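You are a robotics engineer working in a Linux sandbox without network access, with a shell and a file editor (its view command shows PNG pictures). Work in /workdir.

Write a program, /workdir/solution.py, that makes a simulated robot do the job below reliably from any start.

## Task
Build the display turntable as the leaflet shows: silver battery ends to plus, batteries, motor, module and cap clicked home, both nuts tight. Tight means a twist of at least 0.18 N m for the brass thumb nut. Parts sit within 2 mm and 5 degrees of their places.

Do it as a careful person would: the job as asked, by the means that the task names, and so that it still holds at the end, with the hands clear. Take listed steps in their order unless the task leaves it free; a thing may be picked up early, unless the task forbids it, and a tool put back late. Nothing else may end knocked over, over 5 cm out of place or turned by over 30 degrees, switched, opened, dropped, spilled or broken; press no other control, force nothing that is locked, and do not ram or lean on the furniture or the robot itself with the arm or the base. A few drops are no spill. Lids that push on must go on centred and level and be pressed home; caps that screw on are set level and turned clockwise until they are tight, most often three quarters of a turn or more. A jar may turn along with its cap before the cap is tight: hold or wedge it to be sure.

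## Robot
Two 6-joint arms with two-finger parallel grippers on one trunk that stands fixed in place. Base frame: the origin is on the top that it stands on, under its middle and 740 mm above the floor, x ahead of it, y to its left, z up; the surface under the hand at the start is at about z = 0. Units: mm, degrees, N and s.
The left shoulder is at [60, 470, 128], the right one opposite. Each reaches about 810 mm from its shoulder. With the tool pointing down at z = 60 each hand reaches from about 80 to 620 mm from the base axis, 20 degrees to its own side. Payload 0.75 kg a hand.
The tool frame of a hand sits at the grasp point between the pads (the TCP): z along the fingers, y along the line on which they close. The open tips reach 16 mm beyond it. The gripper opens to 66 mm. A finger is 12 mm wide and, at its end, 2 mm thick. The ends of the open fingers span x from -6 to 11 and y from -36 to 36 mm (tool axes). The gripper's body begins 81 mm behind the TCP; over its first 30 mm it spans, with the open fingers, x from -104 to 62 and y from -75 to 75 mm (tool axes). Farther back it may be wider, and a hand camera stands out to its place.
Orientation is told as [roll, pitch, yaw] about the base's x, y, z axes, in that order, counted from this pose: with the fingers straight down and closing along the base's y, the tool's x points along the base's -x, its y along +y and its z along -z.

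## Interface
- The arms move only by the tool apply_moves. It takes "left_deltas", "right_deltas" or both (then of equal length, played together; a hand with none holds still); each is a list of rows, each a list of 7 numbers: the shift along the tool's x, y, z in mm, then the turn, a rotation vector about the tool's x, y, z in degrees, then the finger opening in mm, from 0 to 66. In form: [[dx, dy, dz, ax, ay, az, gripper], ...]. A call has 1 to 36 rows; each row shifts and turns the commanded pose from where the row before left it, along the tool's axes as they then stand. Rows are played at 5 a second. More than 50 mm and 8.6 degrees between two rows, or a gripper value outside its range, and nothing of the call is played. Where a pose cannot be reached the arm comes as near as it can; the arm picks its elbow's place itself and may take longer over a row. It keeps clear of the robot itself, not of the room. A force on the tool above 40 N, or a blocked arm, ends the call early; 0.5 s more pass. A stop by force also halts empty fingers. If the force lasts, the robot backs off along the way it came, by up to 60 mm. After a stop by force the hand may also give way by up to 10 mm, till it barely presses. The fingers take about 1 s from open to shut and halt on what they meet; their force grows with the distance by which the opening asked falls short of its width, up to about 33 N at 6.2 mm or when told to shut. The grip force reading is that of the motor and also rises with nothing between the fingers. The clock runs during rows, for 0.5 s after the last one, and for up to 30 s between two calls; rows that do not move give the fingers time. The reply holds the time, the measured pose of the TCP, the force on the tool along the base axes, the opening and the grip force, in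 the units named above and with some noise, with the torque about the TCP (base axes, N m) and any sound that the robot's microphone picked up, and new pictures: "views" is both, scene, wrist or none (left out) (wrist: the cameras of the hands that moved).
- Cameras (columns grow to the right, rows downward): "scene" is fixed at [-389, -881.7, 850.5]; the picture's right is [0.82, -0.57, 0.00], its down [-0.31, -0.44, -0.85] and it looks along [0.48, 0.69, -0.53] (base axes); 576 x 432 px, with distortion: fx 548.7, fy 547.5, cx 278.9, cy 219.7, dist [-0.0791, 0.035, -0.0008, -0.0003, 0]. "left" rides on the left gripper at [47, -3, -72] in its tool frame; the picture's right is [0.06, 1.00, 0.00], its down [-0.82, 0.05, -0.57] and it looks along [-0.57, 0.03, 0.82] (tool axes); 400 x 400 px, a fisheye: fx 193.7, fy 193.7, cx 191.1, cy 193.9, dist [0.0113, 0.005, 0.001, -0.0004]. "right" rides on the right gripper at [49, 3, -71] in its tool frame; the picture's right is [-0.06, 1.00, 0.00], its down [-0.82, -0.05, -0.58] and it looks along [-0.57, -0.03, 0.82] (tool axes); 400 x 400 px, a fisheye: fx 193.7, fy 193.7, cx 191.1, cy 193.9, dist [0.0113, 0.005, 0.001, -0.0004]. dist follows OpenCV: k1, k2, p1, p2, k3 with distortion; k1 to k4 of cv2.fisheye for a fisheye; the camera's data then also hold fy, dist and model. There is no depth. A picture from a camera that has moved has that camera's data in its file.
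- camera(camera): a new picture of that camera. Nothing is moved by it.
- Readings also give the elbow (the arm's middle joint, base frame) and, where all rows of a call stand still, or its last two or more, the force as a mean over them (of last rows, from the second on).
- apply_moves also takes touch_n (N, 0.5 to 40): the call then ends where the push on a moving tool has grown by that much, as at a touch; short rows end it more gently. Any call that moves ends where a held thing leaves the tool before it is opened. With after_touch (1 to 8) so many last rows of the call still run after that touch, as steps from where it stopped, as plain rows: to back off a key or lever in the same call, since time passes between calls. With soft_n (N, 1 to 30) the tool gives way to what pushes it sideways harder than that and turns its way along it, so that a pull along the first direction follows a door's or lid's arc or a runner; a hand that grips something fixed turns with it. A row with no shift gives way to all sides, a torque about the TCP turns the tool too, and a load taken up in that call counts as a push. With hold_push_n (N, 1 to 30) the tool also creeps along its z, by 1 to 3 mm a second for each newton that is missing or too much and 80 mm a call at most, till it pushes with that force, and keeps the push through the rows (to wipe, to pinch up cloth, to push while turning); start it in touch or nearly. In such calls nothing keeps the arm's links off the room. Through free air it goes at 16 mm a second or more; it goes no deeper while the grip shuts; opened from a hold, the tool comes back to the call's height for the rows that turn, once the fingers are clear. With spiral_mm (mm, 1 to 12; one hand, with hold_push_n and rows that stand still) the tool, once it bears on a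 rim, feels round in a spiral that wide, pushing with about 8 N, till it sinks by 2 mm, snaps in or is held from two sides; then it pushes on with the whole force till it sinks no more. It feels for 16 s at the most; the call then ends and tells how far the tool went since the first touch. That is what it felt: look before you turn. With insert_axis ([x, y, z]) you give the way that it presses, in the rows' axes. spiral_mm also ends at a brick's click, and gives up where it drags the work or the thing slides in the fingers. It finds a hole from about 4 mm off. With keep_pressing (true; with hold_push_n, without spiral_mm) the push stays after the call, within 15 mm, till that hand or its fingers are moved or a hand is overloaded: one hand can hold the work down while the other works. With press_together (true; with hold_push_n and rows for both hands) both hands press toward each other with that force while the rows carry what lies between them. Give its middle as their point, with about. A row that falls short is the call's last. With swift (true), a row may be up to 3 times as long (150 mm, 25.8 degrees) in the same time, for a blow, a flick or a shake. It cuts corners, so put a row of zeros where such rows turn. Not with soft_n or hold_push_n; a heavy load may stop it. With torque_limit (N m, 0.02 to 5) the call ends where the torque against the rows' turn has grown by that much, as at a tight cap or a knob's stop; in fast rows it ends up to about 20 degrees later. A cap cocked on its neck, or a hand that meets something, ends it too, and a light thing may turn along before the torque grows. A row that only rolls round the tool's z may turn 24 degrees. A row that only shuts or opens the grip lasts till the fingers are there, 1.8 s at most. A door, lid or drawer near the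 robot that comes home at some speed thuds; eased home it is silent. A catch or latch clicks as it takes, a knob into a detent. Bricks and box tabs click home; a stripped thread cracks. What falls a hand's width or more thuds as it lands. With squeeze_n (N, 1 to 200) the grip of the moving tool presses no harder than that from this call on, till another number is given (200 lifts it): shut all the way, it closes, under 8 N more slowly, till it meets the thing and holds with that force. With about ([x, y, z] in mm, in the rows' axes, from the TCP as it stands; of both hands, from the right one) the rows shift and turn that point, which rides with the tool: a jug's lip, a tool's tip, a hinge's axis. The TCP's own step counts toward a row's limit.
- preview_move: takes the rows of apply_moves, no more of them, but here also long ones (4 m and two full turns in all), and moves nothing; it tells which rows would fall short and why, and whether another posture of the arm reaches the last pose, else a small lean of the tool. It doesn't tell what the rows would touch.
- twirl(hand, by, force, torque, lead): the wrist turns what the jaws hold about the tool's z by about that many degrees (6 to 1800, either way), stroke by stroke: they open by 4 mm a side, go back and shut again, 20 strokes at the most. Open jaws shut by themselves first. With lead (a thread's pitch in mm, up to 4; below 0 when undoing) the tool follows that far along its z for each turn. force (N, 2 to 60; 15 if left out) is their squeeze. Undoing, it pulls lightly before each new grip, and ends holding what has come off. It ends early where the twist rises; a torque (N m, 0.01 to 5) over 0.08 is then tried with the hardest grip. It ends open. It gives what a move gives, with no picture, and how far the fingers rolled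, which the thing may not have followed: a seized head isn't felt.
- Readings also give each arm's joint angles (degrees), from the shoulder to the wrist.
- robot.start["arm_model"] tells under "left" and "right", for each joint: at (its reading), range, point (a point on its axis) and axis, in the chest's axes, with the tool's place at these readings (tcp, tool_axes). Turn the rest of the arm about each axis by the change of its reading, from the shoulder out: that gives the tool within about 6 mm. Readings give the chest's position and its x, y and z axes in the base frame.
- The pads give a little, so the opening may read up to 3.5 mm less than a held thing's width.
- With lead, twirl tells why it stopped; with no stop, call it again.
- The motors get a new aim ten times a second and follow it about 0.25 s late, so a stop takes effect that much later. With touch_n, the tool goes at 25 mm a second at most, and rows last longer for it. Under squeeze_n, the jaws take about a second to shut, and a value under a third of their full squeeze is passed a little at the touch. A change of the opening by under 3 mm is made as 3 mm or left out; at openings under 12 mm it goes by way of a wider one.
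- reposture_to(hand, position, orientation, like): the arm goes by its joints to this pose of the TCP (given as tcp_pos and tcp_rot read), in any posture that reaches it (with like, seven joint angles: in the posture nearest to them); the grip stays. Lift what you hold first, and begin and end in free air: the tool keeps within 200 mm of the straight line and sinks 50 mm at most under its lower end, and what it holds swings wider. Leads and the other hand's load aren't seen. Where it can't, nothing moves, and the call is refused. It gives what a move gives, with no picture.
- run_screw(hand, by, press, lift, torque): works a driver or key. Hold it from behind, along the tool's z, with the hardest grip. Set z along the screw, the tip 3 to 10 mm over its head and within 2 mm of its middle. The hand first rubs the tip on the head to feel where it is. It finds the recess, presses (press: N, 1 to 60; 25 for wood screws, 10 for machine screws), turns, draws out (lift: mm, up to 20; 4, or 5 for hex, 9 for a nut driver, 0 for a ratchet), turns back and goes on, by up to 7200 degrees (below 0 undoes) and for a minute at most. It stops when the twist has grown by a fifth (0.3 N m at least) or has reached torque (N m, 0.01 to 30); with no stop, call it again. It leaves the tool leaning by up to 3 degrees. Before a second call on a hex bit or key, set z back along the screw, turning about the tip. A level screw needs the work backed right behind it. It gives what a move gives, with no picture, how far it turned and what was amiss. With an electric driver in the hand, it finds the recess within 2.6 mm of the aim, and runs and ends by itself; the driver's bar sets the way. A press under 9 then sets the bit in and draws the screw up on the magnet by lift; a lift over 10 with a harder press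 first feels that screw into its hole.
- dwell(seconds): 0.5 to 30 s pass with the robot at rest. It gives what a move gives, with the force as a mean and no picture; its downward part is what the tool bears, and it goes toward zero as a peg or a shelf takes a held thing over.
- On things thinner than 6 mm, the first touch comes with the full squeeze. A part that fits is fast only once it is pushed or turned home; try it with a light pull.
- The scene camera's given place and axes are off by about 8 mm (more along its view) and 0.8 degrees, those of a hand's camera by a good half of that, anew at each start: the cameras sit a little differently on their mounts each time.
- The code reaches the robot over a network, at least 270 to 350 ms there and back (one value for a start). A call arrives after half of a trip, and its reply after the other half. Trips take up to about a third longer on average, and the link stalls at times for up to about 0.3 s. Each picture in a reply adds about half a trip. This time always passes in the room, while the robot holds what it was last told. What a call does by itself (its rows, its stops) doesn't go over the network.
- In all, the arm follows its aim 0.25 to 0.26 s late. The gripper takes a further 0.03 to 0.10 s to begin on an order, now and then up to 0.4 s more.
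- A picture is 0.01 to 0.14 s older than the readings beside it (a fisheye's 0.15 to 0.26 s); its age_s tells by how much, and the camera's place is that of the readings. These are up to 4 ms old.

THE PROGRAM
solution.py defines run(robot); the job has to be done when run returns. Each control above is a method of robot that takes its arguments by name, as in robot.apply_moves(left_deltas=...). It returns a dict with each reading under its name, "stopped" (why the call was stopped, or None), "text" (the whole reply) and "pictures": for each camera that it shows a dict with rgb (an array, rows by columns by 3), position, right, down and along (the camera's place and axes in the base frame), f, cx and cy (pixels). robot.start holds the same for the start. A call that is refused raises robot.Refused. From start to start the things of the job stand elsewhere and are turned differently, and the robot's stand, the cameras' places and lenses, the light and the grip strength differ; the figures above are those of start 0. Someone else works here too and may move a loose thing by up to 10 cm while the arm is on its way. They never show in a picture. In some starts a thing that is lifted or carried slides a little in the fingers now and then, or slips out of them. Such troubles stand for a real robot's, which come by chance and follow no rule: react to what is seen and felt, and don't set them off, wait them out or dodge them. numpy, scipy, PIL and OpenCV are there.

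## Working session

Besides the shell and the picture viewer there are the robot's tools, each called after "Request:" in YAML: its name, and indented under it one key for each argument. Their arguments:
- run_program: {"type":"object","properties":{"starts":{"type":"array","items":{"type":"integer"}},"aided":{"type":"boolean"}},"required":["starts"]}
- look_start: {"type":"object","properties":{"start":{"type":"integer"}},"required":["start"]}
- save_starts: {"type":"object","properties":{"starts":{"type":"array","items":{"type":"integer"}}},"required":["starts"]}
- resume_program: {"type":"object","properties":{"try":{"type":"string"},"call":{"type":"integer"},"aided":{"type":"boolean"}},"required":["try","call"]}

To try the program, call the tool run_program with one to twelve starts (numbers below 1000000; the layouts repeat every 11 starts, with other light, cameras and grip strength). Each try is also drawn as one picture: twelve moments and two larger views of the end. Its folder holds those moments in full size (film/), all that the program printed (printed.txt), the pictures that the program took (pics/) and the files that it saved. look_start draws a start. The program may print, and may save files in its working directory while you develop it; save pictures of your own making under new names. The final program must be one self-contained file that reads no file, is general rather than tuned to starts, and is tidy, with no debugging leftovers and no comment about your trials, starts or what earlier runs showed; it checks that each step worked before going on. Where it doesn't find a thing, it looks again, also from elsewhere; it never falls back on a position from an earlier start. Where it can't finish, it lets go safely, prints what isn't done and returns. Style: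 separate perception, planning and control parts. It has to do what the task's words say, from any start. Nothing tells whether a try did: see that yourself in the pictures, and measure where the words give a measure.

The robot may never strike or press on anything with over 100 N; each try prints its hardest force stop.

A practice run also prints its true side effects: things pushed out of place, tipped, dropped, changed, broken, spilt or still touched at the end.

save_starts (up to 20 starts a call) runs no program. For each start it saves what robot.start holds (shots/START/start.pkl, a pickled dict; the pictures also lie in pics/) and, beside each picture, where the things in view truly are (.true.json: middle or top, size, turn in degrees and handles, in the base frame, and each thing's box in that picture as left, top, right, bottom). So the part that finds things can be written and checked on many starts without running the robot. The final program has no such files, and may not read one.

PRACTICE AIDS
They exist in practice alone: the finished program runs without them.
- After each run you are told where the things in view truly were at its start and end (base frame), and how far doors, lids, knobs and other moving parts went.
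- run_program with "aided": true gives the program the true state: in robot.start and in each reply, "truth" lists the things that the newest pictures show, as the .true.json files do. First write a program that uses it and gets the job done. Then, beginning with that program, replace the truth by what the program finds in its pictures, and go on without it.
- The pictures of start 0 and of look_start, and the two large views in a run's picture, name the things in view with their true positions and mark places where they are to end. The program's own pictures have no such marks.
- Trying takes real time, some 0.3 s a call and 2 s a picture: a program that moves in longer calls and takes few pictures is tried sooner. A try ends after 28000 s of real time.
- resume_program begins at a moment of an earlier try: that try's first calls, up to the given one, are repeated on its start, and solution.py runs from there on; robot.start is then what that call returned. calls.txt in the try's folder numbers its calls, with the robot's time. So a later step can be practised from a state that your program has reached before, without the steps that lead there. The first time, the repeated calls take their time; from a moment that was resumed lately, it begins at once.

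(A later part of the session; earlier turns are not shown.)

```bash
cd /workdir; cat src/40_planning.py
```

```text
# =====================================================================================
# Planning
# =====================================================================================

PAD = Fingers.PAD
LEANS = (0, 7, -7, 14, -14, 21, -21, 28, -28, 36, -36, 45, -45, 55, -55)
HAND_BODY = np.array([(x, y, -78.0) for x in np.linspace(-104, 66, 11) for y in np.linspace(-75, 75, 9)]
                     + [(x, y, z) for x in (-104, 80) for y in (-75, 0, 75) for z in (-115, -170)]
                     + [(x, y, -62.0) for x in (35, 50, 65) for y in (-18, 0, 18)])
# Small turns of the hand about its pads, which a part follows as the jaws close.
SKEWS = [shift(*PAD) @ pose(turn((x, 0, z))) @ shift(*-PAD)
         for x, z in itertools.product((0, 15, -15), repeat=2)][1:]
RELAY_COST = 5.0


@lru_cache
def hand_points(opening):
    """Points on the hand, and the room that each needs."""
    points = np.vstack([Fingers(opening).surface(), HAND_BODY])
    return points, np.clip(1.0 + 0.07 * (Fingers.TIP_Z - points[:, 2]), 1.0, 8.0)


def hand_clearance(workplace, hand, opening, but=None):
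    points, room = hand_points(round(opening))
    return float((workplace.distance(carry(hand, points), but) - room).min())


def widest_opening(workplace, hand, width, margins, but=None):
    """A part's width with the first of these margins that leaves the fingers clear."""
    openings = [min(width + margin, 66) for margin in margins]
    return next((opening for opening in openings if hand_clearance(workplace, hand, opening, but) > 2.5),
                openings[-1])


def elbow_room(workplace, arm, joints):
    return workplace.from_wall(arm.chain.elbow_corners(joints)).min() - 14


def posture(workplace, arm, hand):
    """The joint angles for a pose, or None if it is out of reach or the elbow has no room."""
    joints = arm.solve(hand)
    return joints if joints is not None and elbow_room(workplace, arm, joints) > 0 else None


def outward(arm, point):
    return unit((point - arm.chain.shoulder) * (X + Y))


def roll_of(arm, hand):
    """How far a hand is turned from the arm's own direction."""
    return wrap(heading(np.cross(hand[:3, 1], Z)) - heading(outward(arm, hand[:3, 3])))


def aimed(arm, point, offset, roll, lean=(0, 0, 0)):
    """The pose of a hand that points down, rolled and leant, with a point at that offset from it."""
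    rotation = turn(lean) @ turn(Z * (heading(outward(arm, point)) + roll)) @ POINTING_DOWN
    return pose(rotation, point - rotation @ offset)


def swerve(workplace, point, berth):
    """The level step that takes a point so far from the robot's mast and pedestals, and the wall."""
    step = -max(berth + 40 - workplace.from_wall(point), 0) * Y
    for shape, frame in ROBOT_BODY:
        offset = (point - frame[:3, 3]) * (X + Y)
        step = step + max(berth + shape.skin[:, 0].max() - length(offset), 0) * unit(offset + 60 * X)
    return step


def rest_pose(arm):
    return pose(POINTING_DOWN, arm.chain.shoulder + (280, -30 * np.sign(arm.chain.shoulder[1]), 92))


def viewpoint(workplace, arm, point, offset, roll, lean=(0, 0, 0)):
    """A clear pose that is as near as can be to the aimed one, or None."""
    changes = itertools.product((0, 8, -8, 16, -16, 24, -24, 32, 40), (0, 30, -30), (0, 25, 50))
    for tip, swing, back in sorted(changes, key=lambda c: abs(c[0]) + 0.5 * abs(c[1]) + 0.6 * c[2]):
        hand = aimed(arm, point, offset + back * Z, roll + swing, lean + tip * np.cross(outward(arm, point), Z))
        if (arm.chain.stretch(hand) < 0.97 and hand_clearance(workplace, hand, 66) > 10
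                and posture(workplace, arm, hand) is not None and not arm.meets_own_body(hand)):
            return hand
    return None


def survey_points(workplace, stagger):
    """Points of the bench to look at, in rows across the mat, each with the roll of the hand.

    A staggered survey also looks back at the robot's feet, where things may have rolled.
    """
    points = []
    for row, y in enumerate(np.arange(-400, 560, 180) + 90 * stagger):
        xs = np.array([-170, -10, 140]) + 45 * stagger
        points += [(carry(workplace.mat, (x, y, BOARD_TOP)), 60 * stagger) for x in xs[::(-1) ** row]
                   if abs(y) > 130 or x < -80]
    for y in (60, 180, 300) if stagger else ():
        points = [(np.array([170.0, -y, 0]), 110), *points, (np.array([170.0, y, 0]), -110)]
    return points


def grip_of(kind, yaw, lean):
    """The hand's pose in a part's frame."""
    height = kind.tips + 7 * abs(np.sin(lean * RAD)) + (Fingers.TIP_Z - PAD[2]) * np.cos(lean * RAD)
    height += (0.4 * kind.height - height) * ramp(abs(lean), 100, 130)
    return spin(yaw) @ shift(0, 0, height) @ pitch(lean) @ pose(POINTING_DOWN) @ shift(*-PAD)


def way_out(part, grip):
    """The way up along the faces by which a part is gripped, for each mm of height."""
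    normal = part.pose[:3, :3] @ part.kind.face(grip[:3, 1])
    return (Z - normal[2] * normal) / (1 - normal[2] ** 2)


def strain(arm, hand):
    """A quick measure of how awkward a pose is for an arm."""
    stretch = arm.chain.stretch(moved(hand, 20 * Z))
    if stretch > 0.988:
        return np.inf
    roll = roll_of(arm, hand)
    return ((max(stretch - 0.89, 0) / 0.05) ** 2 + (angle_between(hand[:3, 2], -Z) / 16) ** 2
            + (roll / 150) ** 2 + (max(abs(roll) - 140, 0) / 15) ** 2)


def crowding(workplace, arm, hand, opening, but=None, slack=0.0):
    """A measure of how near the hand comes to other things; infinite if it cannot be there."""
    raised, clearance = moved(hand, 20 * Z), hand_clearance(workplace, hand, opening, but)
    joints = posture(workplace, arm, raised) if clearance > -slack else None
    if (joints is None or arm.solve(hand) is None
            or any(arm.meets_own_body(moved(hand, up * Z)) for up in (0, 22, 45))):
        return np.inf
    rooms = np.array([clearance / 2, hand_clearance(workplace, raised, opening, but) / 12,
                      elbow_room(workplace, arm, joints) / 25])
    mishaps = sum(abs(gap(hand, other)).max() < 12 for other in workplace.mishaps)
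    return np.maximum(1 - rooms, 0) ** 2 @ (3, 6, 6) + 2 * mishaps


def easiest(workplace, arm, hands, opening, but=None, slack=0.0):
    """The cost of the best of these poses of the hand, and that pose or None."""
    best = np.inf, None
    for cost, hand in sorted(((strain(arm, hand), hand) for hand in hands), key=lambda item: item[0]):
        if cost >= best[0]:
            break
        cost += crowding(workplace, arm, hand, opening, but, slack)
        if cost < best[0]:
            best = cost, hand
    return best


def turns_of(target, symmetry):
    return [target @ spin(k * 360 / symmetry) for k in range(symmetry)]


@dataclass
class Carry:
    """A way to take a part somewhere: to its seat or, for another grip, to one of some stopovers."""
    cost: float = np.inf
    grip: np.ndarray = None
    stopovers: list = None


def grip_groups(kind, symmetry):
    """Leans with their grips, in groups that a target with that symmetry does not tell apart."""
    yaws = np.arange(kind.grip_turns) * 360 / kind.grip_turns
    count = len(yaws) if kind.length else len(yaws) // symmetry
    return [(lean, [grip_of(kind, yaw, lean) for yaw in yaws[first::count]])
            for lean in LEANS for first in range(count)]


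def plan_carry(workplace, arm, part, targets, bound=np.inf, but=None, groups=None):
    """The grip with which an arm best takes a part to one of these poses."""
    kind, best, but = part.kind, Carry(bound), but or part
    options = []
    for lean, grips in groups or grip_groups(kind, len(targets)):
        takes, puts = [part.pose @ grip for grip in grips], [target @ grips[0] for target in targets]
        width, putting = kind.span(grips[0]), min(strain(arm, hand) for hand in puts)
        for skewed in (False, True) if len(grips) == 1 and not groups else (False,):
            hands = [takes[0] @ skew for skew in SKEWS] if skewed else takes
            oddness = (lean / 20) ** 2 + 2 * (width > kind.width) + 4 * skewed
            options.append((oddness + putting + min(strain(arm, hand) for hand in hands), oddness, width, hands, puts))
    for least, oddness, width, takes, puts in sorted(options, key=lambda option: option[0]):
        if least >= best.cost:
            break
        taking, hand = easiest(workplace, arm, takes, width + 9, but)
        if taking < best.cost:
            cost = oddness + taking + easiest(workplace, arm, puts, width + 6, but)[0]
            if cost < best.cost:
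                best = Carry(cost, inverse(part.pose) @ hand)
    return best if best.grip is not None else Carry()


def free_spots(workplace, part, arms):
    """Level places before the robot with room for a part; those that suit these arms come first."""
    radius, spots = max(part.kind.radius, 16), []
    for x, y in itertools.product(np.arange(115, 480, 12), np.arange(-300, 301, 15)):
        floors = workplace.floor((x, y, 0) + (radius + 6) * circle(16))
        spot = np.array([x, y, floors[0]])
        cost = sum(strain(arm, aimed(arm, spot, 20 * Z, 0)) for arm in arms) + (y / 400) ** 2
        if np.ptp(floors) == 0 and cost < np.inf and workplace.could_lie_at(spot + radius * X):
            room = workplace.room(spot + disc(radius) + 6 * Z, part).min()
            if room > 7:
                spots.append((cost + 3 * (1 - room / 40) ** 2 + (length(swerve(workplace, spot, 135)) / 55) ** 2, spot))
    chosen = []
    for _, spot in sorted(spots, key=lambda item: item[0]):
        if all(length(spot - other) > 30 for other in chosen):
            chosen.append(spot)
    return [shift(*spot) for spot in chosen]


def plan_righting(workplace, arm, part):
    """How a part that has tumbled is tipped onto its foot, or else laid where that can be done."""
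    best, kind, spots = Carry(), part.kind, free_spots(workplace, part, [arm])[:3]
    for yaw in np.arange(kind.grip_turns) * 360 / kind.grip_turns:
        x_up, y_up, z_up = (part.pose @ spin(yaw))[2, :3]
        if abs(y_up) > 0.3 or x_up > 0.3:
            continue
        tilt = heading((z_up, -x_up)) % 360
        groups = [(lean / 2, [grip_of(kind, yaw + side, wrap(sign * (lean - tilt)))])
                  for lean in LEANS for side, sign in ((0, 1), (180, -1))]
        for spot in spots:
            facing = spot @ spin(heading(-outward(arm, spot[:3, 3])))
            standing = [turned @ kind.tipped(26, yaw) for turned in turns_of(spot, 24)]
            lying, askew, inverted = (
                [facing @ spin(aside) @ kind.tipped(angle, yaw) for aside in asides] for angle, asides in (
                    (np.clip(tilt, 90, 102), (0, 30, -30)), (np.clip(tilt, 90, 102), (60, -60, 90, -90, 120, -120)),
                    (180, (0, 30, -30))))
            for detour, targets in zip(np.array([0, 3, 6, 10]) * RELAY_COST, (standing, lying, askew, inverted)):
                way = plan_carry(workplace, arm, part, targets, best.cost - detour, groups=groups)
                if way.grip is not None:
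                    best = Carry(way.cost + detour, way.grip, targets)
    return best


def plan_delivery(workplace, arm, arms, part, targets):
    """How an arm best starts a part on its way to one of these poses, straight or by way of a stopover."""
    if part.has_tumbled:
        return plan_righting(workplace, arm, part)
    would_wedge = part.kind is MOTOR and tilt_of(part.pose) > 15  # it has to be gripped dead upright
    best = Carry() if would_wedge else plan_carry(workplace, arm, part, targets)
    for second in arms:
        for spot in free_spots(workplace, part, {arm, second})[:3] if best.cost > RELAY_COST + 1 else ():
            bound = best.cost - RELAY_COST
            last = plan_carry(workplace, second, Part(part.kind, spot), targets, bound, part)
            if last.cost < bound:
                stopovers = turns_of(spot, 24)
                first = plan_carry(workplace, arm, part, stopovers, bound - last.cost)
                if first.cost < np.inf:
                    best = Carry(first.cost + last.cost + RELAY_COST, first.grip, stopovers)
    return best


def within_reach(workplace, arm, hand):
    """That pose, or else one that the arm can take: nearer, farther from the shoulder, or less leant."""
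    away = outward(arm, hand[:3, 3])
    for _ in range(60):
        joints = arm.solve(hand)
        if arm.chain.stretch(hand) > 0.985:
            hand = moved(hand, -4 * away)
        elif joints is None and arm.chain.stretch(hand) > 0.6:
            hand = pose(turn_between(hand[:3, 2], hand[:3, 2] - 0.15 * Z) @ hand[:3, :3], hand[:3, 3])
        elif joints is None or elbow_room(workplace, arm, joints) < 8:
            hand = moved(hand, 8 * away)
        else:
            break
    return hand


def loaded_clearance(workplace, arm, hand, opening):
    """How clear of everything a hand and what it holds would be at that pose."""
    if arm.load is None:
        return hand_clearance(workplace, hand, opening)
    skin = carry(hand @ arm.held, arm.load.shape.skin)
    return min(hand_clearance(workplace, hand, arm.width), workplace.distance(skin).min())


def detours(workplace, arm, ends):
    """Lists of stops from one pose to another: ever higher, then also ever wider of the robot."""
    low, high = sorted(end[2, 3] for end in ends)
    for berth, height in itertools.product((0, 145, 200), np.arange(low, high + 170, 20)):
        legs = []
        for end in ends:
            up, aside = max(height - end[2, 3], 0) * Z, swerve(workplace, end[:3, 3], berth)
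            steps = [up] * int(up[2] > 3) + [up + aside] * int(aside.any())
            legs.append([within_reach(workplace, arm, moved(end, step)) for step in steps])
        yield legs[0] + legs[1][::-1] + [ends[1]]


def plan_travel(workplace, arm, goal, opening):
    """Joint angles along the first way to a pose that keeps the hand and its load clear.

    Away from its ends a way should have 22 mm of room. The share of that which it has is its ease.
    """
    ends = (arm.hand, goal)
    at_ends = min(loaded_clearance(workplace, arm, end, opening) for end in ends) - 1
    least, best = min(at_ends - 4, 0), (0.15, None)
    for way in filter(None, map(arm.route, detours(workplace, arm, ends))):
        ease = 1.0
        for joints in way:
            hand = arm.calibration.hand(joints)
            aside = min(length((hand - end)[:2, 3]) + length(gap(hand, end)[3:]) for end in ends)
            wanted, room = min(at_ends + 0.5 * aside, 22), loaded_clearance(workplace, arm, hand, opening)
            ease = min(ease, (room - least) / (wanted - least), 1.3 + elbow_room(workplace, arm, joints) / 8)
            if ease < best[0]:
                break
        if ease == 1:
            return way
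        best = max(best, (ease, way), key=lambda item: item[0])
    log("  tight travel", 100 * best[0], ends[0][:3, 3], goal[:3, 3], min(elbow_room(workplace, arm, q) for q in best[1] or [arm.joints]), min(loaded_clearance(workplace, arm, arm.calibration.hand(q), opening) for q in best[1] or [arm.joints]), at_ends)
    if best[1] is None:
        raise Trouble(f"the {arm.side} arm finds no clear way to {goal[:3, 3].round()}")
    return best[1]
```

```bash
cd /workdir; cat src/35_finding.py
```

```text
# Large parts first, since they explain what would pass for small ones; look-alikes together.
SEARCH_ORDER = [(PLATTER,), (RED,), (BLUE,), (PLATE,), (WHITE,), (BATTERY,), (MODULE,),
                (YELLOW, NUT, MOTOR), (CAP, BALL)]
CLOSE_RANGE = 115.0


@dataclass
class Blob:
    """A patch of paint in a picture."""
    picture: Picture
    point: np.ndarray
    strength: float

    def at_height(self, height):
        eye = self.picture.eye
        return eye + (self.point - eye) * (height - eye[2]) / (self.point[2] - eye[2])

    def shows_any(self, things):
        """Whether the line of sight to the blob meets one of these things."""
        line = self.at_height(np.arange(-4.0, self.picture.eye[2], 2)[:, None])
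        return any(shape.distance(carry(inverse(frame), line)).min() < 3 for shape, frame in things)


def find_blobs(picture, kind, height=16.0, least=0.25):
    """Patches of the paint and the size that a kind of part has."""
    above = picture.eye[2] - height
    scale = max(above / 170, kind.patch / 9)
    points, pixels = picture.plan(picture.eye, [2.6 * above] * 2, height, scale)
    paint = picture.paint(kind.paint, pixels) * picture.shows(pixels)
    radius = kind.patch / scale
    inner = cv2.GaussianBlur(np.float32(paint), (0, 0), 0.5 * radius)
    around = [cv2.warpAffine(inner, np.c_[np.eye(2), 1.8 * radius * way[:2]], inner.shape[::-1])
              for way in circle(8)]
    strength = inner - np.max([a + b for a, b in zip(around[:4], around[4:])], 0) / 2
    peaks = (inner == cv2.dilate(inner, np.ones((2 * int(radius) + 1,) * 2))) & (strength > least)
    return [Blob(picture, point, float(value)) for point, value in zip(points[peaks], strength[peaks])]


def likeness(kind, frame, picture, paints=None):
    """How well the picture shows a kind's paints where they would be: up to 1."""
    eye = carry(inverse(frame), picture.eye)
    value, from_below = 1.0, eye[2] < kind.height
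    squash = (0.6, 0.6, 0.5) if kind in (CAP, NUT) and angle_between(eye, Z) > 55 else 1  # its side shows
    for paint in paints or kind.spots:
        pixels = picture.project(carry(frame, np.multiply(kind.spots[paint], squash)))[None]
        shown = picture.shows(pixels)
        shares = np.maximum(picture.paint(paint, pixels), 0.5 * picture.glare(pixels) * (paint == "yellow"))
        share = shares[shown].mean() if shown.any() else 0.25
        value *= max(0.4 + 0.6 * min(share / 0.65, 1), 0.8 * from_below)
    return value


def doubt(kind, across, along, tilt, yaw):
    """The spread for a fit of a kind of part; turns that do not show get none."""
    return (across, across, along, 0.01 if kind in (BATTERY, BALL) else tilt,
            0.01 if kind is BALL else tilt, 0.01 if kind.symmetry == 24 else yaw)


def unrolled(kind, rotation):
    """A battery's roll about its own axis means nothing, so its y is taken to be level."""
    axis = rotation[:, 0]
    return turn(Z * heading(axis)) @ turn(Y * (angle_between(axis, Z) - 90)) if kind is BATTERY else rotation


def rest_poses(workplace, kind, blob):
    """Poses in which a part may stand if that blob is its patch, each with how unsure it is.

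    A part stands upright, or leans on the mat's edge.
    """
    patch = kind.patch_middle
    yaws = [0] if kind.is_round else range(0, 360, 24)

    def resting(rotation, floor):
        rotation = unrolled(kind, rotation)
        lowest = (kind.shape.skin @ rotation[2]).min() if rotation[2, 2] < 0.9999 else 0
        return pose(rotation, blob.at_height(floor - lowest + rotation[2] @ patch) - rotation @ patch)

    local = carry(inverse(workplace.mat), blob.point)[:2]
    beyond = abs(local) - BOARD_SIZE / 2
    floors = [floor for floor, sign in ((BOARD_TOP, 1), (0.0, -1)) if sign * beyond.max() < 14]
    poses = [(resting(turn(Z * yaw), floor), doubt(kind, 4, 1.5, 0.3, 12))
             for floor in floors for yaw in yaws]
    for axis in (0, 1):
        if -10 < beyond[axis] < kind.radius + 10 and beyond[1 - axis] < kind.radius and kind is not BALL:
            hinge = np.cross(Z, workplace.mat[:3, axis] * np.sign(local[axis]))
            steepest = min(np.arcsin(min(BOARD_TOP / (0.85 * kind.radius), 1)) / RAD, 52)
            for tilt in np.arange(steepest, 0.4 * steepest, -13):
                poses += [(resting(turn(hinge * tilt) @ turn(Z * yaw), 0.0), doubt(kind, 4, 2, 7, 12))
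                          for yaw in yaws]
    return poses


def search_reaches(kind, point, picture):
    """How far in pixels each round of a fit looks for the edges of a part that is about at that point."""
    pixel = length(point - picture.eye) / picture.focal[0]
    return np.clip(np.array([4, 3, 2, 1.4, 1, 0.8]) * np.clip(kind.patch / 12 / pixel, 0.4, 1.6), 0.8, 7)


def footing(workplace, kind, frame, is_level):
    """How well the ground would bear a part at that pose: up to 1."""
    touch = ramp(abs(workplace.from_ground(carry(frame, kind.shape.skin)).min()), 9, 3.5)
    return touch * (0.6 + 0.4 * ramp(abs(workplace.from_ground(frame[None, :3, 3])[0]), 6, 3) if is_level else 0.93)


def recognise(workplace, kind, blob, pictures):
    """The part of that kind whose pose best explains a blob."""
    poses = rest_poses(workplace, kind, blob)
    looks = [likeness(kind, guess, blob.picture) for guess, _ in poses]
    parts = []
    for (guess, spread), look in zip(poses, looks):
        if look > max(looks) - 0.25 or kind.is_round:
            fit = fit_shape(kind.shape, guess, pictures, spread, search_reaches(kind, blob.point, blob.picture))
            score = fit.score * max(likeness(kind, fit.pose, picture) for picture in pictures)
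            score *= ramp(blob.strength, -0.1, 0.55) * footing(workplace, kind, fit.pose, tilt_of(guess) < 1)
            parts.append(Part(kind, fit.pose, score))
    return max(parts, key=lambda part: part.score)


def sight(workplace, kind, pictures, known, spot):
    """Parts of one kind that pictures seem to show, apart from the known things."""
    blobs = [blob for picture in pictures for blob in find_blobs(picture, kind)
             if workplace.could_lie_at(blob.point)
             and (spot is None or length((blob.point - spot)[:2]) < CLOSE_RANGE)]
    blobs.sort(key=lambda blob: -blob.strength / length(blob.point - blob.picture.eye))
    tried, parts = [], []
    for blob in blobs:
        again = sum(length(blob.point - point) < kind.patch + 6 for point in tried)
        if again < 2 and len(tried) < (20 if kind is BALL else 10) and not blob.shows_any(known):
            tried.append(blob.point)
            parts.append(recognise(workplace, kind, blob, [blob.picture] if spot is None else pictures))
    return [part for part in parts if part.score > 0.35]


def take_stock(workplace, pictures, kinds, spot=None):
    """The loose parts of these kinds that pictures show.

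    Pictures that one arm took of one spot are used together; else each is judged by itself.
    """
    found, unjudged = [], list(SEARCH_ORDER)
    for group in SEARCH_ORDER:
        unjudged.remove(group)
        if set(group) & set(kinds):
            later = [kind for other in unjudged if set(other) & set(kinds) for kind in other]
            others = [part for part in workplace.loose if part.kind not in (*group, *later)]
            known = workplace.assembly() + workplace.furniture() + [
                (part.kind.shape, part.pose) for part in others + found]
            parts = [part for kind in group if workplace.needed(kind)
                     for part in sight(workplace, kind, pictures, known, spot)]
            for part in sorted(parts, key=lambda part: -part.score):
                if not any(part.overlaps(other) for other in found if other.kind in group):
                    found.append(part)
    return found


def unexplained_patches(workplace, kind, pictures):
    """Points clear of known things at which two pictures show a kind's paint, with those pictures.

    The plainest come first.
    """
    alike = [(part.kind.shape, part.pose) for part in workplace.loose + workplace.built
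             if part.kind.paint == kind.paint]
    blobs = [blob for picture in pictures for height in (16.0, 60.0) if picture.eye[2] > height + 60
             for blob in find_blobs(picture, kind, height, 0.13 if kind is MOTOR else 0.25)
             if not blob.shows_any(alike)]
    lines = [blob.at_height(np.arange(0.0, 125)[:, None]) for blob in blobs]
    patches = []
    for (a, line), (b, other) in itertools.combinations(zip(blobs, lines), 2):
        apart = np.linalg.norm(line - other, axis=1)
        point = (line + other)[apart.argmin()] / 2
        if (apart.min() < 3 + 0.3 * kind.patch and workplace.could_lie_at(point)
                and angle_between(point - a.picture.eye, point - b.picture.eye) > 12
                and workplace.room(point[None])[0] > 0.3 * kind.patch_middle[2]):
            farthest = max(length(point - blob.picture.eye) for blob in (a, b))
            patches.append((a.strength * b.strength / farthest, point, [a.picture, b.picture]))
    chosen = []
    for _, point, views in sorted(patches, key=lambda patch: -patch[0]):
        if all(length(point - other) > kind.patch + 6 for other, _ in chosen):
            chosen.append((point, views))
    return chosen


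def attitudes(kind):
    """Rotations in which a fallen part may lie, evenly spread. Only small parts turn over."""
    step = np.clip(400 / kind.radius, 9, 22.5)
    for tilt in np.arange(0, 1 if kind is BALL else 181 if kind.radius < 20 else 37, step):
        for way in np.linspace(0, 360, max(round(360 / step * np.sin(tilt * RAD)), 1), endpoint=False):
            for yaw in [0] if kind.is_round else range(0, 360, 24):
                yield unrolled(kind, turn(Z * way) @ turn(Y * tilt) @ turn(Z * yaw))


def stray_poses(workplace, kind, point):
    """Poses of a fallen part whose paint shows at that point: just there, or on the ground under it."""
    for rotation in attitudes(kind):
        shows_whole = kind is not MOTOR and rotation[2, 2] < 0.5
        frame = pose(rotation, point - rotation @ (kind.height / 2 * Z if shows_whole else kind.patch_middle))
        yield frame
        drop = carry(frame, kind.shape.skin)[:, 2].min() - workplace.floor(point)
        if 3 < abs(drop) < 15:
            yield moved(frame, -drop * Z)


def rest_likelihood(workplace, kind, frame):
    """Up to 1; less if a part would be sunk into something, or is small and would topple."""
    skin = carry(frame, kind.shape.skin)
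    distance = workplace.distance(skin)
    feet = skin[distance < distance.min() + 2] - skin.mean(0)
    overhang = (feet @ circle(16).T).min(0).max() * (kind.radius < 20)
    return ramp(np.mean(distance < -2.5), 0.3, 0.05) * (1 - 0.15 * ramp(overhang, 0, 3))


def find_strays(workplace, kind, pictures, spot=None):
    """A list with a part that has fallen over or onto something, or an empty one. This search is slow."""
    rivals = [other for other in workplace.loose if other in workplace.candidates(other.kind)]
    workplace, leads, parts = workplace.for_sure(), [], []
    for guise, count in ((MOTOR, 2), (MOTOR_BODY, 2)) if kind is MOTOR else ((kind, 3),):
        leads += [(guise, point, views) for point, views in unexplained_patches(workplace, guise, pictures)
                  if spot is None or length((point - spot)[:2]) < CLOSE_RANGE][:count]
    if spot is not None and all(length(point - spot) > 15 for _, point, _ in leads):
        leads.append((kind, spot, pictures))
    for guise, point, views in leads:
        reaches = search_reaches(kind, point, views[0])

        def judged(guess, reaches):
            fit = fit_shape(kind.shape, guess, views, doubt(kind, 5, 5, 9, 12), reaches, workplace.assembly())
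            looks = np.mean([likeness(kind, fit.pose, view) for view in views]) * ramp(fit.points, 20, 50)
            return Part(kind, fit.pose, fit.score * looks * rest_likelihood(workplace, kind, fit.pose))

        rough = [judged(guess, reaches[:3:2]) for guess in stray_poses(workplace, guise, point)]
        parts += [judged(part.pose, reaches) for part in sorted(rough, key=lambda part: -part.score)[:12]]
    log("  strays", [(p.position.round().tolist(), round(tilt_of(p.pose)), round(p.score, 2)) for p in sorted(parts, key=lambda part: -part.score)[:3]])
    least = 0.22 if spot is None else 0.35  # what is seen from afar gets a closer look
    parts = [part for part in parts if part.score > max(
        (other.score + 0.06 for other in rivals if other.overlaps(part) and other.score > 0.34), default=least)]
    return sorted(parts, key=lambda part: part.score)[-1:]


def track(part, picture, between_fingers=False):
    """Brings a part's pose up to date; tells whether the picture shows it about where it was.

    Between the fingers it may be too dark or hidden for that, and a faint sign of it will do.
    """
    fit = fit_shape(part.kind.shape, part.pose, [picture], doubt(part.kind, 2.5, 0.4, 0.6, 5))
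    score = fit.score * (0.8 if part.has_tumbled else likeness(part.kind, fit.pose, picture, [part.kind.paint]))
    log("  track", gap(part.pose, fit.pose), fit.score, score, fit.points)
    found = score > 0.28 and length(gap(part.pose, fit.pose)[:3]) < 4
    if found:
        part.pose = fit.pose
    return found or (between_fingers and (fit.score > 0.2 or fit.points < 25))


def shows_hole(part, picture):
    """Whether a picture shows a hole in the middle of a part's underside."""
    place = fit_shape(part.kind.shape, part.pose, [picture], (2, 2, 2, 4, 1, 0.01)).pose
    inner, outer = (picture.grey(carry(place, points)) for points in (disc(3.6), 7 * circle(24)))
    log("  hole", inner.min(), np.percentile(outer, (10, 30, 50)))
    return inner.min() < 0.6 * np.percentile(outer, 30)


def right_way_round(part, pictures):
    """Of the poses in which the body of a nut or module would look alike, the one whose hub or knob shows."""
    kind, middle = part.kind, shift(0, 0, part.kind.waist)
    fits = [fit_shape(kind.shape, part.pose @ middle @ pose(turn(180 * axis)) @ inverse(middle), pictures,
                      doubt(kind, 2, 2, 2, 2), (2, 1.4, 1, 0.8))
            for axis in ((0 * X, X) if kind is NUT else (0 * X, X, Y, Z))]

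    def plainness(fit):
        if kind is NUT:
            return fit.score * fit.points ** 0.55
        knob = carry(fit.pose, kind.spots["pale"] + ring(3.5, -1))
        return sum(picture.paint("pale", picture.project(knob)[None]).mean() for picture in pictures)

    best = max(fits, key=plainness)
    log("  ends", np.array([plainness(fit) for fit in fits]))
    return part.pose if best is fits[0] else best.pose


def glitter(point, picture):
    """How well a picture shows the bright and dark flecks of a steel ball at that point: up to 1."""
    return ramp(np.log(picture.grey(point + disc(3.2)) + 8).std(), 0.05, 0.13)


def squared_up(kind, held):
    """A part's pose in the hand once the closing jaws have brought it into line."""
    closing = held[1, :3]
    rotation = held[:3, :3] @ turn_between(kind.face(closing), closing)
    middle = carry(inverse(held), Fingers.PAD) * Z
    return pose(rotation, carry(held, middle) * (X + Z) - rotation @ middle)


def fit_in_hand(kind, held, pictures, spread, starts, reaches=(2.5, 2, 1.4, 1, 0.8)):
    """The best fit of a part between the jaws, from these shifts (x, z) of a pose in the hand."""
    views, pads = [picture.from_hand() for picture in pictures], shift(*Fingers.PAD)
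    return max((fit_shape(kind.marks or kind.shape, held, views, spread, reaches,
                          start=shift(x, 0, z) @ held, pivot=pads) for x, z in starts),
               key=lambda fit: fit.score)


def find_grasp(kind, expected, pictures):
    """How a part sits between the jaws that have just closed on it."""
    swing = 0.1 if kind.marks else 1
    return fit_in_hand(kind, expected, pictures, (1, 0.3, 0.5, swing / 2, swing, swing),
                       [(0, 0), (2, 0), (-2, 0)]).pose


def find_slide(kind, held, pictures):
    """The new pose of a part that has slid along the fingers or swung between them, or None."""
    if kind is BALL:  # it mirrors whatever is near, and its seat is wide
        return None
    firm = fit_in_hand(kind, held, pictures, (0.05, 0.05, 0.05, 0.05, 0.05, 0.05), [(0, 0)], (0.8,))
    slid = fit_in_hand(kind, held, pictures, (0.3, 0.2, 4, 0.1, 0.1 if kind.marks else 8, 0.3),
                       [(0, z) for z in (0, 2.5, 5, 7.5, -3)])
    way = gap(held, slid.pose)
    log("  inhand", way, firm.score, slid.score)
    clearly = slid.score > max(firm.score + 0.14, 0.4) and (length(way[:3]) > 1.5 or length(way[3:]) > 4)
    return slid.pose if clearly else None


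def refit_chassis(workplace, pictures, hiders=()):
    """The fit of the chassis to newer pictures, from where it was."""
    shape, place = workplace.landmark()
    hiders = [*(thing for thing in workplace.assembly() if thing[0] is not shape), *hiders]
    fit = fit_shape(shape, place, pictures, (2, 2, 0.3, 0.1, 0.1, 1 if shape is not PLATTER.shape else 0.1),
                    hiders=hiders)
    log("  chassis", gap(place, fit.pose), fit.score, fit.points)
    fit.pose = levelled(fit.pose @ inverse(place) @ workplace.chassis)
    return fit


def find_post(post, place, picture, hiders):
    """The level step by which a picture shows a post to be off its place; zero if it does not show it."""
    fit = max((fit_shape(post, place, [picture], (2, 2, 0.1, 0.01, 0.01, 0.01), (2.5, 2, 1.4, 1, 0.8), hiders,
                         start=moved(place, step)) for step in (0 * X, *(1.5 * circle(4)))),
              key=lambda fit: fit.score)
    log("  post", (fit.pose - place)[:3, 3], fit.score, fit.points)
    return (fit.pose - place)[:3, 3] * (X + Y) * (fit.score > 0.33 and fit.points > 24)


def find_in_seat(workplace, kind, seat, pictures, play):
    """The six-vector by which a part is off its seat, or None if the pictures do not show it there.

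    `play` is how far over the seat it may stand.
    """
    place = workplace.chassis @ seat
    fit = max((fit_shape(kind.shape, moved(place, up * Z), pictures, doubt(kind, 2, 2, 3, 4),
                         hiders=workplace.assembly()) for up in np.arange(0, play + 1, 3)),
              key=lambda fit: fit.score)
    if kind is BALL:
        score = 0.5 * min(glitter(carry(place, kind.patch_middle), picture) for picture in pictures)
    else:
        score = fit.score * max(likeness(kind, fit.pose, picture) for picture in pictures)
    log("  seated", gap(place, fit.pose), fit.score, score / max(fit.score, 1e-3), fit.points)
    return gap(place, fit.pose) if score > 0.25 else None


def square_turn(square, frame, pictures):
    """How a square is turned on a round part that is at that pose."""
    fits = [fit_shape(square, frame @ spin(yaw), pictures, (1, 1, 1, 0.3, 0.3, 10), (2, 1.4, 1, 0.8))
            for yaw in range(0, 90, 15)]
    log("  square", [(round(f.score, 2), round(heading(f.pose[:3, 0]) % 90, 1)) for f in fits])
    return spin(heading((inverse(frame) @ max(fits, key=lambda fit: fit.score).pose)[:3, 0]))
```

```bash
cd /workdir; cat src/50_control.py; cat dev/m_full.py; cat dev/t239.py
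```

```text
# =====================================================================================
# Control
# =====================================================================================

class Arm:
    """One arm with its hand. Poses are true ones, as far as the calibration knows them.

    The joints are springs with friction: each stays put while the motor's aim is within a dead
    band. A turn of the aim also shakes the wrist a little, so the last of a way is made of shifts.
    """

    STIFFNESS = np.array([90.0, 250.0, 220.0, 45.0, 86.0, 20.0]) * RAD  # N m per degree
    BORNE = 5.5  # N: an upward force that is more than the joints' friction

    def __init__(self, robot, side):
        self.robot, self.side = robot, side
        self.chain = Chain(robot.start, side)
        self.heard = ""
        self._take(robot.start)
        self._forget_aim()
        self.load = self.held = None  # the kind of part in the hand, and its pose there
        self.opening = float(np.clip(self.width, 0, 66))
        mount = inverse(self.chain.forward(self.joints)) @ camera_pose(robot.start["pictures"][side])
        self.calibration = Calibration(self.chain, mount)

    # ---- state

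    @property
    def hand(self):
        return self.calibration.hand(self.joints)

    def _take(self, reply):
        side = self.side
        rotation = Rotation.from_euler("xyz", reply[side + "_tcp_rot"], degrees=True).as_matrix()
        coarse = np.array(reply[side + "_joint angles"], float)[JOINTS]
        tool = self.chain.base @ pose(rotation @ POINTING_DOWN, reply[side + "_tcp_pos"])
        self.joints = self.chain.refine(tool, coarse)
        self.width = reply[side + "_gripper_width"]
        self.force = np.array(reply.get(side + "_mean force") or reply[side + "_force"], float)
        self.torque = np.array(reply[side + "_torque"], float)
        self.heard += str(reply.get("heard") or "")
        self.reply = reply

    def _forget_aim(self):
        """After a stop the motors' aim is only known to be about where the arm is."""
        self.aim, self.knows_aim = self.chain.holding(self.joints), False

    def miss(self, goal, point):
        """The way from a point of the tool to where it would be at that pose."""
        return carry(goal, point) - carry(self.hand, point)

    @property
    def span(self):
        """The load's width between the jaws."""
        return self.load.span(inverse(self.held))

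    def has_lost_load(self):
        return self.load is not None and self.width < 0.5 * self.span

    def check_hold(self):
        if self.has_lost_load():
            raise Trouble(f"the {self.load.name} has slipped out")

    def picture(self):
        return Picture(self.reply["pictures"][self.side], self.joints, self.width, self.calibration)

    def solve(self, frame, seed=None):
        """The readings at which the hand truly is at that pose, or None if out of reach."""
        joints = self.chain.inverse(frame, None if seed is None else seed + self.calibration.zeros)
        if joints is None:
            return None
        joints = joints - self.calibration.zeros
        low, high = self.chain.limits.T
        return joints if ((joints > low + 3) & (joints < high - 3)).all() else None

    def jacobian(self, point):
        return self.chain.jacobian(self.joints + self.calibration.zeros, point)[0]

    # ---- calls to the robot

    def play(self, aims, opening=None, still=1, look=False):
        """Sends the motors' aim through these joint angles; returns a picture if asked to."""
        self.opening = self.opening if opening is None else float(np.clip(opening, 0, 66))
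        steps, here, frame = [], self.aim, self.chain.forward(self.aim)
        for aim in aims:
            whole = gap(frame, self.chain.forward(aim))
            count = int(max(length(whole[:3]) / 44, length(whole[3:]) / 7.8, abs(aim - here).max() / 7.8)) + 1
            for joints in np.linspace(here, aim, count + 1)[1:]:
                step = gap(frame, self.chain.forward(joints))
                steps.append(np.r_[step[:3].round(1), step[3:].round(2)])  # as the robot rounds them
                frame = frame @ nudge(steps[-1])
            here = aim
        self._send(steps + [np.zeros(6)] * still, self.chain.refine(frame, here), look)
        return self.picture() if look else None

    def roll(self, angle, rate=23.0, still=1, **options):
        """Turns the last joint alone, by at most `rate` degrees a row; clockwise is positive."""
        count = int(abs(angle) / rate) + 1
        stride = round(angle / count, 2)
        aim = self.chain.refine(self.chain.forward(self.aim) @ spin(count * stride),
                                self.aim + count * stride * self.chain.clockwise)
        self._send([np.r_[0, 0, 0, stride * Z]] * count + [np.zeros(6)] * still, aim, **options)

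    def _send(self, steps, aim, look=False, **options):
        rows = [[*map(float, step), self.opening] for step in steps]
        for first in range(0, len(rows), 36):
            views = "wrist" if look and first + 36 >= len(rows) else "none"
            self._take(self.robot.apply_moves(
                **{self.side + "_deltas": rows[first:first + 36]}, views=views, **options))
            if self.reply["stopped"] or "short" in self.reply["text"]:
                self._forget_aim()
                raise Stopped(f"the {self.side} arm stopped: {self.reply['stopped'] or 'out of reach'}")
        self.aim = aim

    def reposture(self, joints):
        """Goes to these joint angles in a way that leaves the motors' aim exactly known."""
        tool = inverse(self.chain.base) @ self.chain.forward(joints)
        angles = Rotation.from_matrix(tool[:3, :3] @ POINTING_DOWN).as_euler("xyz", degrees=True)
        self._take(self.robot.reposture_to(
            hand=self.side, position=tool[:3, 3].tolist(), orientation=angles.tolist(),
            like=np.insert(joints, 2, 0.0).tolist()))
        self.aim, self.knows_aim = np.array(joints), True

    def meets_own_body(self, frame):
        """Asks the robot whether a pose close to the arm's pedestal is barred."""
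        inward = (self.chain.shoulder - frame[:3, 3]) * (X + Y)
        joints = self.solve(moved(frame, 4 * unit(inward))) if length(inward) < 235 else None
        if joints is None:
            return False
        row = [*map(float, gap(self.chain.forward(self.aim), self.chain.forward(joints))), 66.0]
        return "no clear posture" in self.robot.preview_move(**{self.side + "_deltas": [row]})["text"]

    def set_opening(self, opening):
        self.play([], opening, still=2)

    def look(self):
        return self.play([], still=2, look=True)

    # ---- free moves

    def route(self, stops, stride=28.0):
        """Joint angles along a smooth way round the shoulder through these poses, or None."""
        way = [self.joints]
        for stop in stops:
            start, end = way[-1], self.solve(stop)
            if end is None:
                return None
            ends = [self.calibration.hand(q)[:3, 3] - self.chain.shoulder for q in (start, end)]
            polar = np.array([(length(v[:2]), heading(v) * RAD, v[2]) for v in ends])
            count = int(max(length(ends[1] - ends[0]) / stride, abs(end - start)[3:].max() / 6.5)) + 1
            for even in np.arange(1, count + 1) / count:
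                share = even - 0.6 * np.sin(2 * np.pi * even) / (2 * np.pi) * (count > 3)
                radius, bearing, height = polar[0] + share * (polar[1] - polar[0])
                blend = start + share * (end - start)
                position = self.chain.shoulder + (radius * np.cos(bearing), radius * np.sin(bearing), height)
                joints = self.solve(pose(self.calibration.hand(blend)[:3, :3], position), blend)
                way.append(blend if joints is None else joints)
        return way[1:]

    def follow(self, way, opening=None, look=False):
        return self.play([self.chain.holding(joints) for joints in way], opening, 3 if look else 1, look)

    def go(self, goal, opening=None, look=False, stride=28.0):
        way = self.route([goal], stride)
        if way is None:
            raise Trouble(f"the {self.side} arm cannot reach {goal[:3, 3].round()}")
        return self.follow(way, opening, look)

    def rise(self, height, look=False, way=Z):
        """Lifts the hand in a straight line, as far as the arm reaches."""
        start, zeros, joints, aims = self.hand, self.calibration.zeros, self.joints, []
        for up in np.linspace(0, height, int(height / 8) + 2)[1:]:
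            higher = moved(start, up * way)
            if self.chain.stretch(higher) > 0.993:
                break
            joints = self.chain.refine(higher, joints + zeros) - zeros
            aims.append(self.chain.holding(joints, joints - self.joints))
        return self.play(aims, still=3 if look else 1, look=look)

    # ---- fine moves

    def align(self, goal, point, onward=-Z):
        """Turns all joints so that the hand, and above all a point of it, comes to a pose close by.

        They are left ready to go on that way.
        """
        twist = turn_of(goal[:3, :3] @ self.hand[:3, :3].T)
        motion = np.linalg.solve(self.jacobian(point), np.r_[self.miss(goal, point), twist])
        ready = np.linalg.solve(self.jacobian(point), np.r_[10 * onward, 0, 0, 0]) * (0, 1, 1, 0, 0, 0)
        self.play([self.chain.holding(self.joints + motion, way) for way in (motion, motion, ready)])

    def glide(self, step, point):
        """Moves a point of the tool by a small step, without a turn of the aim.

        The waist's aim is taken across its dead band for that, or else to the middle of it.
        The straighter the arm is, the less of a step along it is made at once.
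        """
        swing, command = self.jacobian(point)[:3, 0], self.chain.forward(self.aim)
        lead = (command - self.chain.forward(self.joints))[:3, 3] @ unit(swing)
        aside, radial = step @ unit(swing), np.cross(unit(swing), Z)
        most = 12 * (1 - self.chain.stretch(command))
        step = step + radial * (np.clip(step @ radial, -most, most) - step @ radial)
        if abs(aside) < 0.25:
            slack = -lead - aside
        else:
            slack = np.sign(aside) * max(self.chain.WAIST_FRICTION * length(swing) - np.sign(aside) * lead, 0)
        self.play([self.chain.refine(moved(command, step + slack * unit(swing)), self.aim)])

    def descend(self, goal, point, height, steering=0.55, stride=2.5, way=Z):
        """Lets a point of the tool sink to some height over its place, unless something bears it.

        `steering` is the share of its error beside that way up that each step makes good.
        Returns the height that it is at.
        """
        miss, lag = self.miss(goal, point), 0.0
        while -miss[2] > height + 0.6 and "snap" not in self.heard:
            down = np.clip(-miss[2] - height, 1.2, stride)
            self.glide(steering * (miss - miss[2] * way) - down * way, point)
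            before, miss = miss, self.miss(goal, point)
            shortfall = 0.4 * down - (miss - before)[2]
            lag = max(lag + shortfall, 0)
            log("     glide", -miss, turn_of(self.hand[:3, :3] @ goal[:3, :3].T), self.force, lag, self.heard)
            if lag > 3.4 or (shortfall > 0 and self.force[2] > self.BORNE):
                break
        return -miss[2]

    def approach(self, goal, point, start, end, way=Z):
        """Lines the hand up at one height over a pose, and comes down to another."""
        self.heard = ""
        self.align(moved(goal, start * way), point)
        return self.descend(goal, point, end, way=way)

    def relax(self, opening=None):
        self.play([self.chain.holding(self.joints)], opening, still=1 if opening is None else 2)

    def bear_down(self, goal, point, force):
        """Has a point of the tool push straight down and give way sideways, turned as at that pose."""
        jacobian = self.jacobian(point)
        upright = np.linalg.solve(jacobian, np.r_[0, 0, 0, turn_of(goal[:3, :3] @ self.hand[:3, :3].T)])
        lead = jacobian[2] * -force / (1000 * RAD * self.STIFFNESS)
        sinking = np.linalg.solve(jacobian, np.r_[-Z, 0, 0, 0])
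        self.play([self.chain.holding(self.joints + upright, sinking) + lead])

    def push(self, goal, point, limit, lowest=-4.5):
        """Pushes down ever harder, till something clicks or it holds against that force.

        Returns the height of a point of the tool over its place; it is taken no lower than `lowest`.
        """
        force, stalled, height = 6.0, 0, -self.miss(goal, point)[2]
        while stalled < 2 and height > lowest and "snap" not in self.heard:
            self.bear_down(goal, point, force)
            before, height = height, -self.miss(goal, point)[2]
            log("     push", force, -self.miss(goal, point), turn_of(self.hand[:3, :3] @ goal[:3, :3].T), self.force, self.heard)
            if before - height < 1.0:
                stalled += force >= limit
                force = min(force + 5, limit)
        return height
from rec import Rec
import pickle, json, glob, time, traceback
WORDS={'battery':BATTERY,'module':MODULE,'motor':MOTOR,'white':WHITE,'yellow':YELLOW,'blue':BLUE,'red d':RED,'top plate':PLATE,'nut':NUT,'ball':BALL,'platter':PLATTER,'cap':CAP}
class Pk(pickle.Pickler):
    def persistent_id(s,o):
        if isinstance(o,Kind): return ('kind',o.name)
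        if isinstance(o,Rec): return ('robot',)
        if isinstance(o,type) and o.__name__ in globals() and globals()[o.__name__] is o and o is not Rec and o.__module__==Kind.__module__: return ('class',o.__name__)
    def reducer_override(s,o):
        if type(o).__module__==Kind.__module__ and not isinstance(o,type) and hasattr(o,'__dict__'):
            d={k:v for k,v in o.__dict__.items() if k not in('_slopes','clear','staggers')}|({'_slopes':{}} if isinstance(o,Picture) else {})
            return object.__new__,(type(o),),d
        return NotImplemented
def load(robot,run,tag):
    class U(pickle.Unpickler):
        def persistent_load(s,i): return robot if i[0]=='robot' else globals()[i[1]] if i[0]=='class' else [k for k in WORDS.values() if k.name==i[1]][0]
    return U(open(glob.glob(f'/workdir/runs/{run}*/state_{tag}.pkl')[0],'rb')).load()
_install=Builder.install; _run=run; T0=time.time()
WP=[None]
def install(self,kind,seat):
    WP[0]=self
    robot=self.crew.arms[0].robot; i=len(LEAFLET)-len(self.steps)
    with open(f'state_{i}.pkl','wb') as f: Pk(f).dump(self)
    log('STEP',i,kind.name,'call',robot.n,'sim',max(a.reply['time_s'] for a in self.crew.arms),'wall',time.time()-T0,'cpu',time.process_time())
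    _install(self,kind,seat)
Builder.install=install
CAP_S=3800; CAP_T=9; TR=[0]; _eh=Builder.empty_hands
def eh(self): TR[0]+=1; _eh(self)
Builder.empty_hands=eh
_take=Arm._take; KNOWN=('stops so far','time_s','left_','right_','chest','left joints','right joints','pictures','truth')
def take(self,reply):
    _take(self,reply)
    if reply['time_s']>CAP_S or TR[0]>CAP_T: raise RuntimeError('DEV CAP')
    x=[l for l in reply['text'].splitlines() if not l.startswith(KNOWN)]
    if x and x!=['heard: snap'] and self.robot.n: log('  !!',self.robot.n,x,self.hand[:3,3],self.width)
Arm._take=take
def report(arm,tag):
    k=arm.load; arm.robot.note('inhand',kind=k.name,side=arm.side,grasp=arm.held,held=arm.held); TT=arm.reply.get('truth') or []
    T=[t for t in TT if any(w in t['name'] and v is k for w,v in WORDS.items()) and abs(t['centre'][2]-arm.hand[2,3])<28 and length(np.subtract(t['centre'],arm.hand[:3,3]))<50]
    C=[t for t in TT if 'chassis' in t['name']]; e=''
    if T and C:
        w=WP[0].workplace; est=carry(inverse(w.chassis)@arm.hand@arm.held,(0,0,k.height/2)); tr=turn(Z*(-90-C[0]['yaw']))@(np.array(T[0]['centre'])-(*C[0]['centre'][:2],0))
        xa=unit((inverse(w.chassis)@arm.hand)[:3,0]*(X+Y)); d=est-tr
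        if length(tr[:2])<110: e=f'ERR {arm.side} {k.name}| {d[0]:.2f} {d[1]:.2f} {d[2]:.2f} {d@xa:.2f} {d@np.cross(xa,Z):.2f}'
    log('    pic',arm.robot.n,'held',arm.held[:3,3],'tilt',tilt_of(arm.hand@arm.held),'w',arm.width,[(t['centre'],t['tilt']) for t in T],e)
_slid=Handler.has_slid
def has_slid(arm,picture):
    res=_slid(arm,picture); report(arm,'hover'); return res
Handler.has_slid=staticmethod(has_slid)
RESUME=None; UNTIL=16
def run(robot):
    robot=Rec(robot)
    try:
        if RESUME:
            b=load(robot,*RESUME); b.scout.staggers=itertools.cycle((1.0,-1.0,0.5,0.0))
            for a in b.crew.arms: a._take(robot.start); a._forget_aim(); a.opening=float(np.clip(a.width,0,66))
            while len(b.steps)>16-UNTIL: b.install(*b.steps[0]); b.steps.pop(0)
            b.withdraw()
        else: _run(robot)
    except Exception: log(traceback.format_exc()); print(traceback.format_exc()[-150:])
    import resource; log('END',robot.n,time.time()-T0,'cpu',time.process_time(),'MB',resource.getrusage(0).ru_maxrss//1000)
import glob,re,numpy as np,pickle
PECK=np.array([(0,0),(0,0)]+[(1.5*np.cos(a),1.5*np.sin(a)) for a in np.radians([0,180,60,240,120,300])])
rows=[]
def nums(l): return [float(x) for x in re.findall(r'-?\d+\.?\d*',l)]
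for f in sorted(sum((glob.glob(f'/workdir/runs/{r}*/out.txt') for r in ('039','040','041','043','045')),[])):
    on=False
    for l in open(f):
        if l.startswith('PLAN'):
            on='gear' in l and l.strip().endswith(') None'); k=0
            if on: name=l.split()[1]; side=l.split()[3]; lean=float(re.search(r'\((?:np.float64\()?([\d.]+)',l).group(1))
        if l.startswith('STEP'): on=False
        if not on: continue
        if l.startswith('  at'): G=[nums(l)[:3]+[0]*6]
        if l.startswith('     glide') and 'G' in dir(): G.append(nums(l)[:9])
        if l.startswith('  down'):
            h=nums(l)[0]; G=np.array(G); ok=h<4.5
            above=G[G[:,2]>14.0]; c=above[-1] if len(above) else G[0]
            rows.append(dict(run=f.split('/')[-2],name=name,side=side,lean=lean,k=k,ok=ok,h=h,contact=c[:2]+PECK[k%8],final=G[-1,:2]+PECK[k%8],G=G)); k+=1
pickle.dump(rows,open('gearpecks.pkl','wb'))
for name in ('white','yellow','blue','red'):
    R=[r for r in rows if r['name']==name]; S=[r for r in R if r['ok']]; F=[r for r in R if not r['ok'] and r['k']<2]
    print(name,len(S),'final',np.mean([r['final'] for r in S],0).round(2),np.std([r['final'] for r in S],0).round(2),'contact ok',np.mean([r['contact'] for r in S if r['k']<2],0).round(2),np.std([r['contact'] for r in S if r['k']<2],0).round(2),'fail',len(F),np.mean([r['contact'] for r in F],0).round(2),np.std([r['contact'] for r in F],0).round(2))
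import cv2
im=np.full((420,1680,3),255,np.uint8)
for i,name in enumerate(('white','yellow','blue','red')):
    o=np.array([210+420*i,210])
    for rr in (1,2): cv2.circle(im,tuple(o.tolist()),70*rr,(200,200,200))
    cv2.putText(im,name,(420*i+5,20),0,.6,(0,0,0))
    for r in rows:
        if r['name']==name:
            cv2.circle(im,tuple((o+70*r['contact']*(1,-1)).astype(int).tolist()),4,(0,160,0) if r['ok'] else (0,0,255),-1 if r['k']<2 else 1)
cv2.imwrite('/workdir/pics/a.png',im)
for r in rows:
    if r['ok'] and r['k']>1: print(r['run'],r['name'],r['side'],r['lean'],r['k'],r['contact'].round(1),r['final'].round(1))
```

```bash
cd /workdir
cd dev; sed -i 's/G=np.array(G); ok/GG=np.array(G); ok/; s/above=G\[G\[:,2\]>14.0\]; c=above\[-1\] if len(above) else G\[0\]/above=GG[GG[:,2]>14.0]; c=above[-1] if len(above) else GG[0]/; s/final=G\[-1,:2\]+PECK\[k%8\],G=G/final=GG[-1,:2]+PECK[k%8],G=GG/' t239.py; python3 t239.py
```

```text
white 50 final [0.09 0.12] [0.34 0.46] contact ok [-0.13 -0.09] [0.36 0.4 ] fail 20 [0.51 0.92] [0.62 1.18]
yellow 49 final [-0.11  0.01] [0.3  0.39] contact ok [-0.13  0.02] [0.31 0.4 ] fail 11 [0.18 0.16] [0.26 0.31]
blue 49 final [ 0.18 -0.06] [0.38 0.42] contact ok [-0.12 -0.05] [0.39 0.44] fail 8 [0.02 0.14] [0.33 0.47]
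red 49 final [ 0.01 -0.15] [0.43 0.4 ] contact ok [-0.11 -0.1 ] [0.35 0.4 ] fail 16 [0.21 0.39] [0.67 1.13]
039_start45 red left 0.0 2 [ 2.4 -0.5] [ 1.7 -0.1]
039_start48 red right 14.0 3 [-0.9 -1. ] [-0.8 -0.7]
039_start49 red right 6.0 3 [-0.4 -0.4] [ 0.  -0.5]
041_start75 yellow left 0.0 4 [0.7 0.7] [-0.2 -0.2]
041_start78 white right 14.0 5 [-0.6 -0.9] [-0.4 -0.8]
041_start78 blue left 13.0 6 [-0.4  1.3] [-0.5  0.7]
043_start80 yellow right 0.0 3 [-0.7  0.6] [-0.3 -0.3]
043_start84 white right 21.0 3 [-0.2  0.8] [-0.3  0.1]
043_start86 white right 13.0 5 [-0.7 -1.5] [ 0.2 -0.1]
043_start90 yellow right 0.0 3 [-0.5 -0.3] [-0.5 -0.3]
043_start90 blue right 6.0 3 [-2.1 -0.5] [-0.1  0.1]
045_start92 red right 13.0 5 [-0.8 -1.3] [-1.  -1.6]
045_start93 red right 6.0 4 [0.6 1.2] [1.1 1.5]
045_start95 white right 21.0 3 [-0.4 -0.2] [-0.4 -0.6]
```

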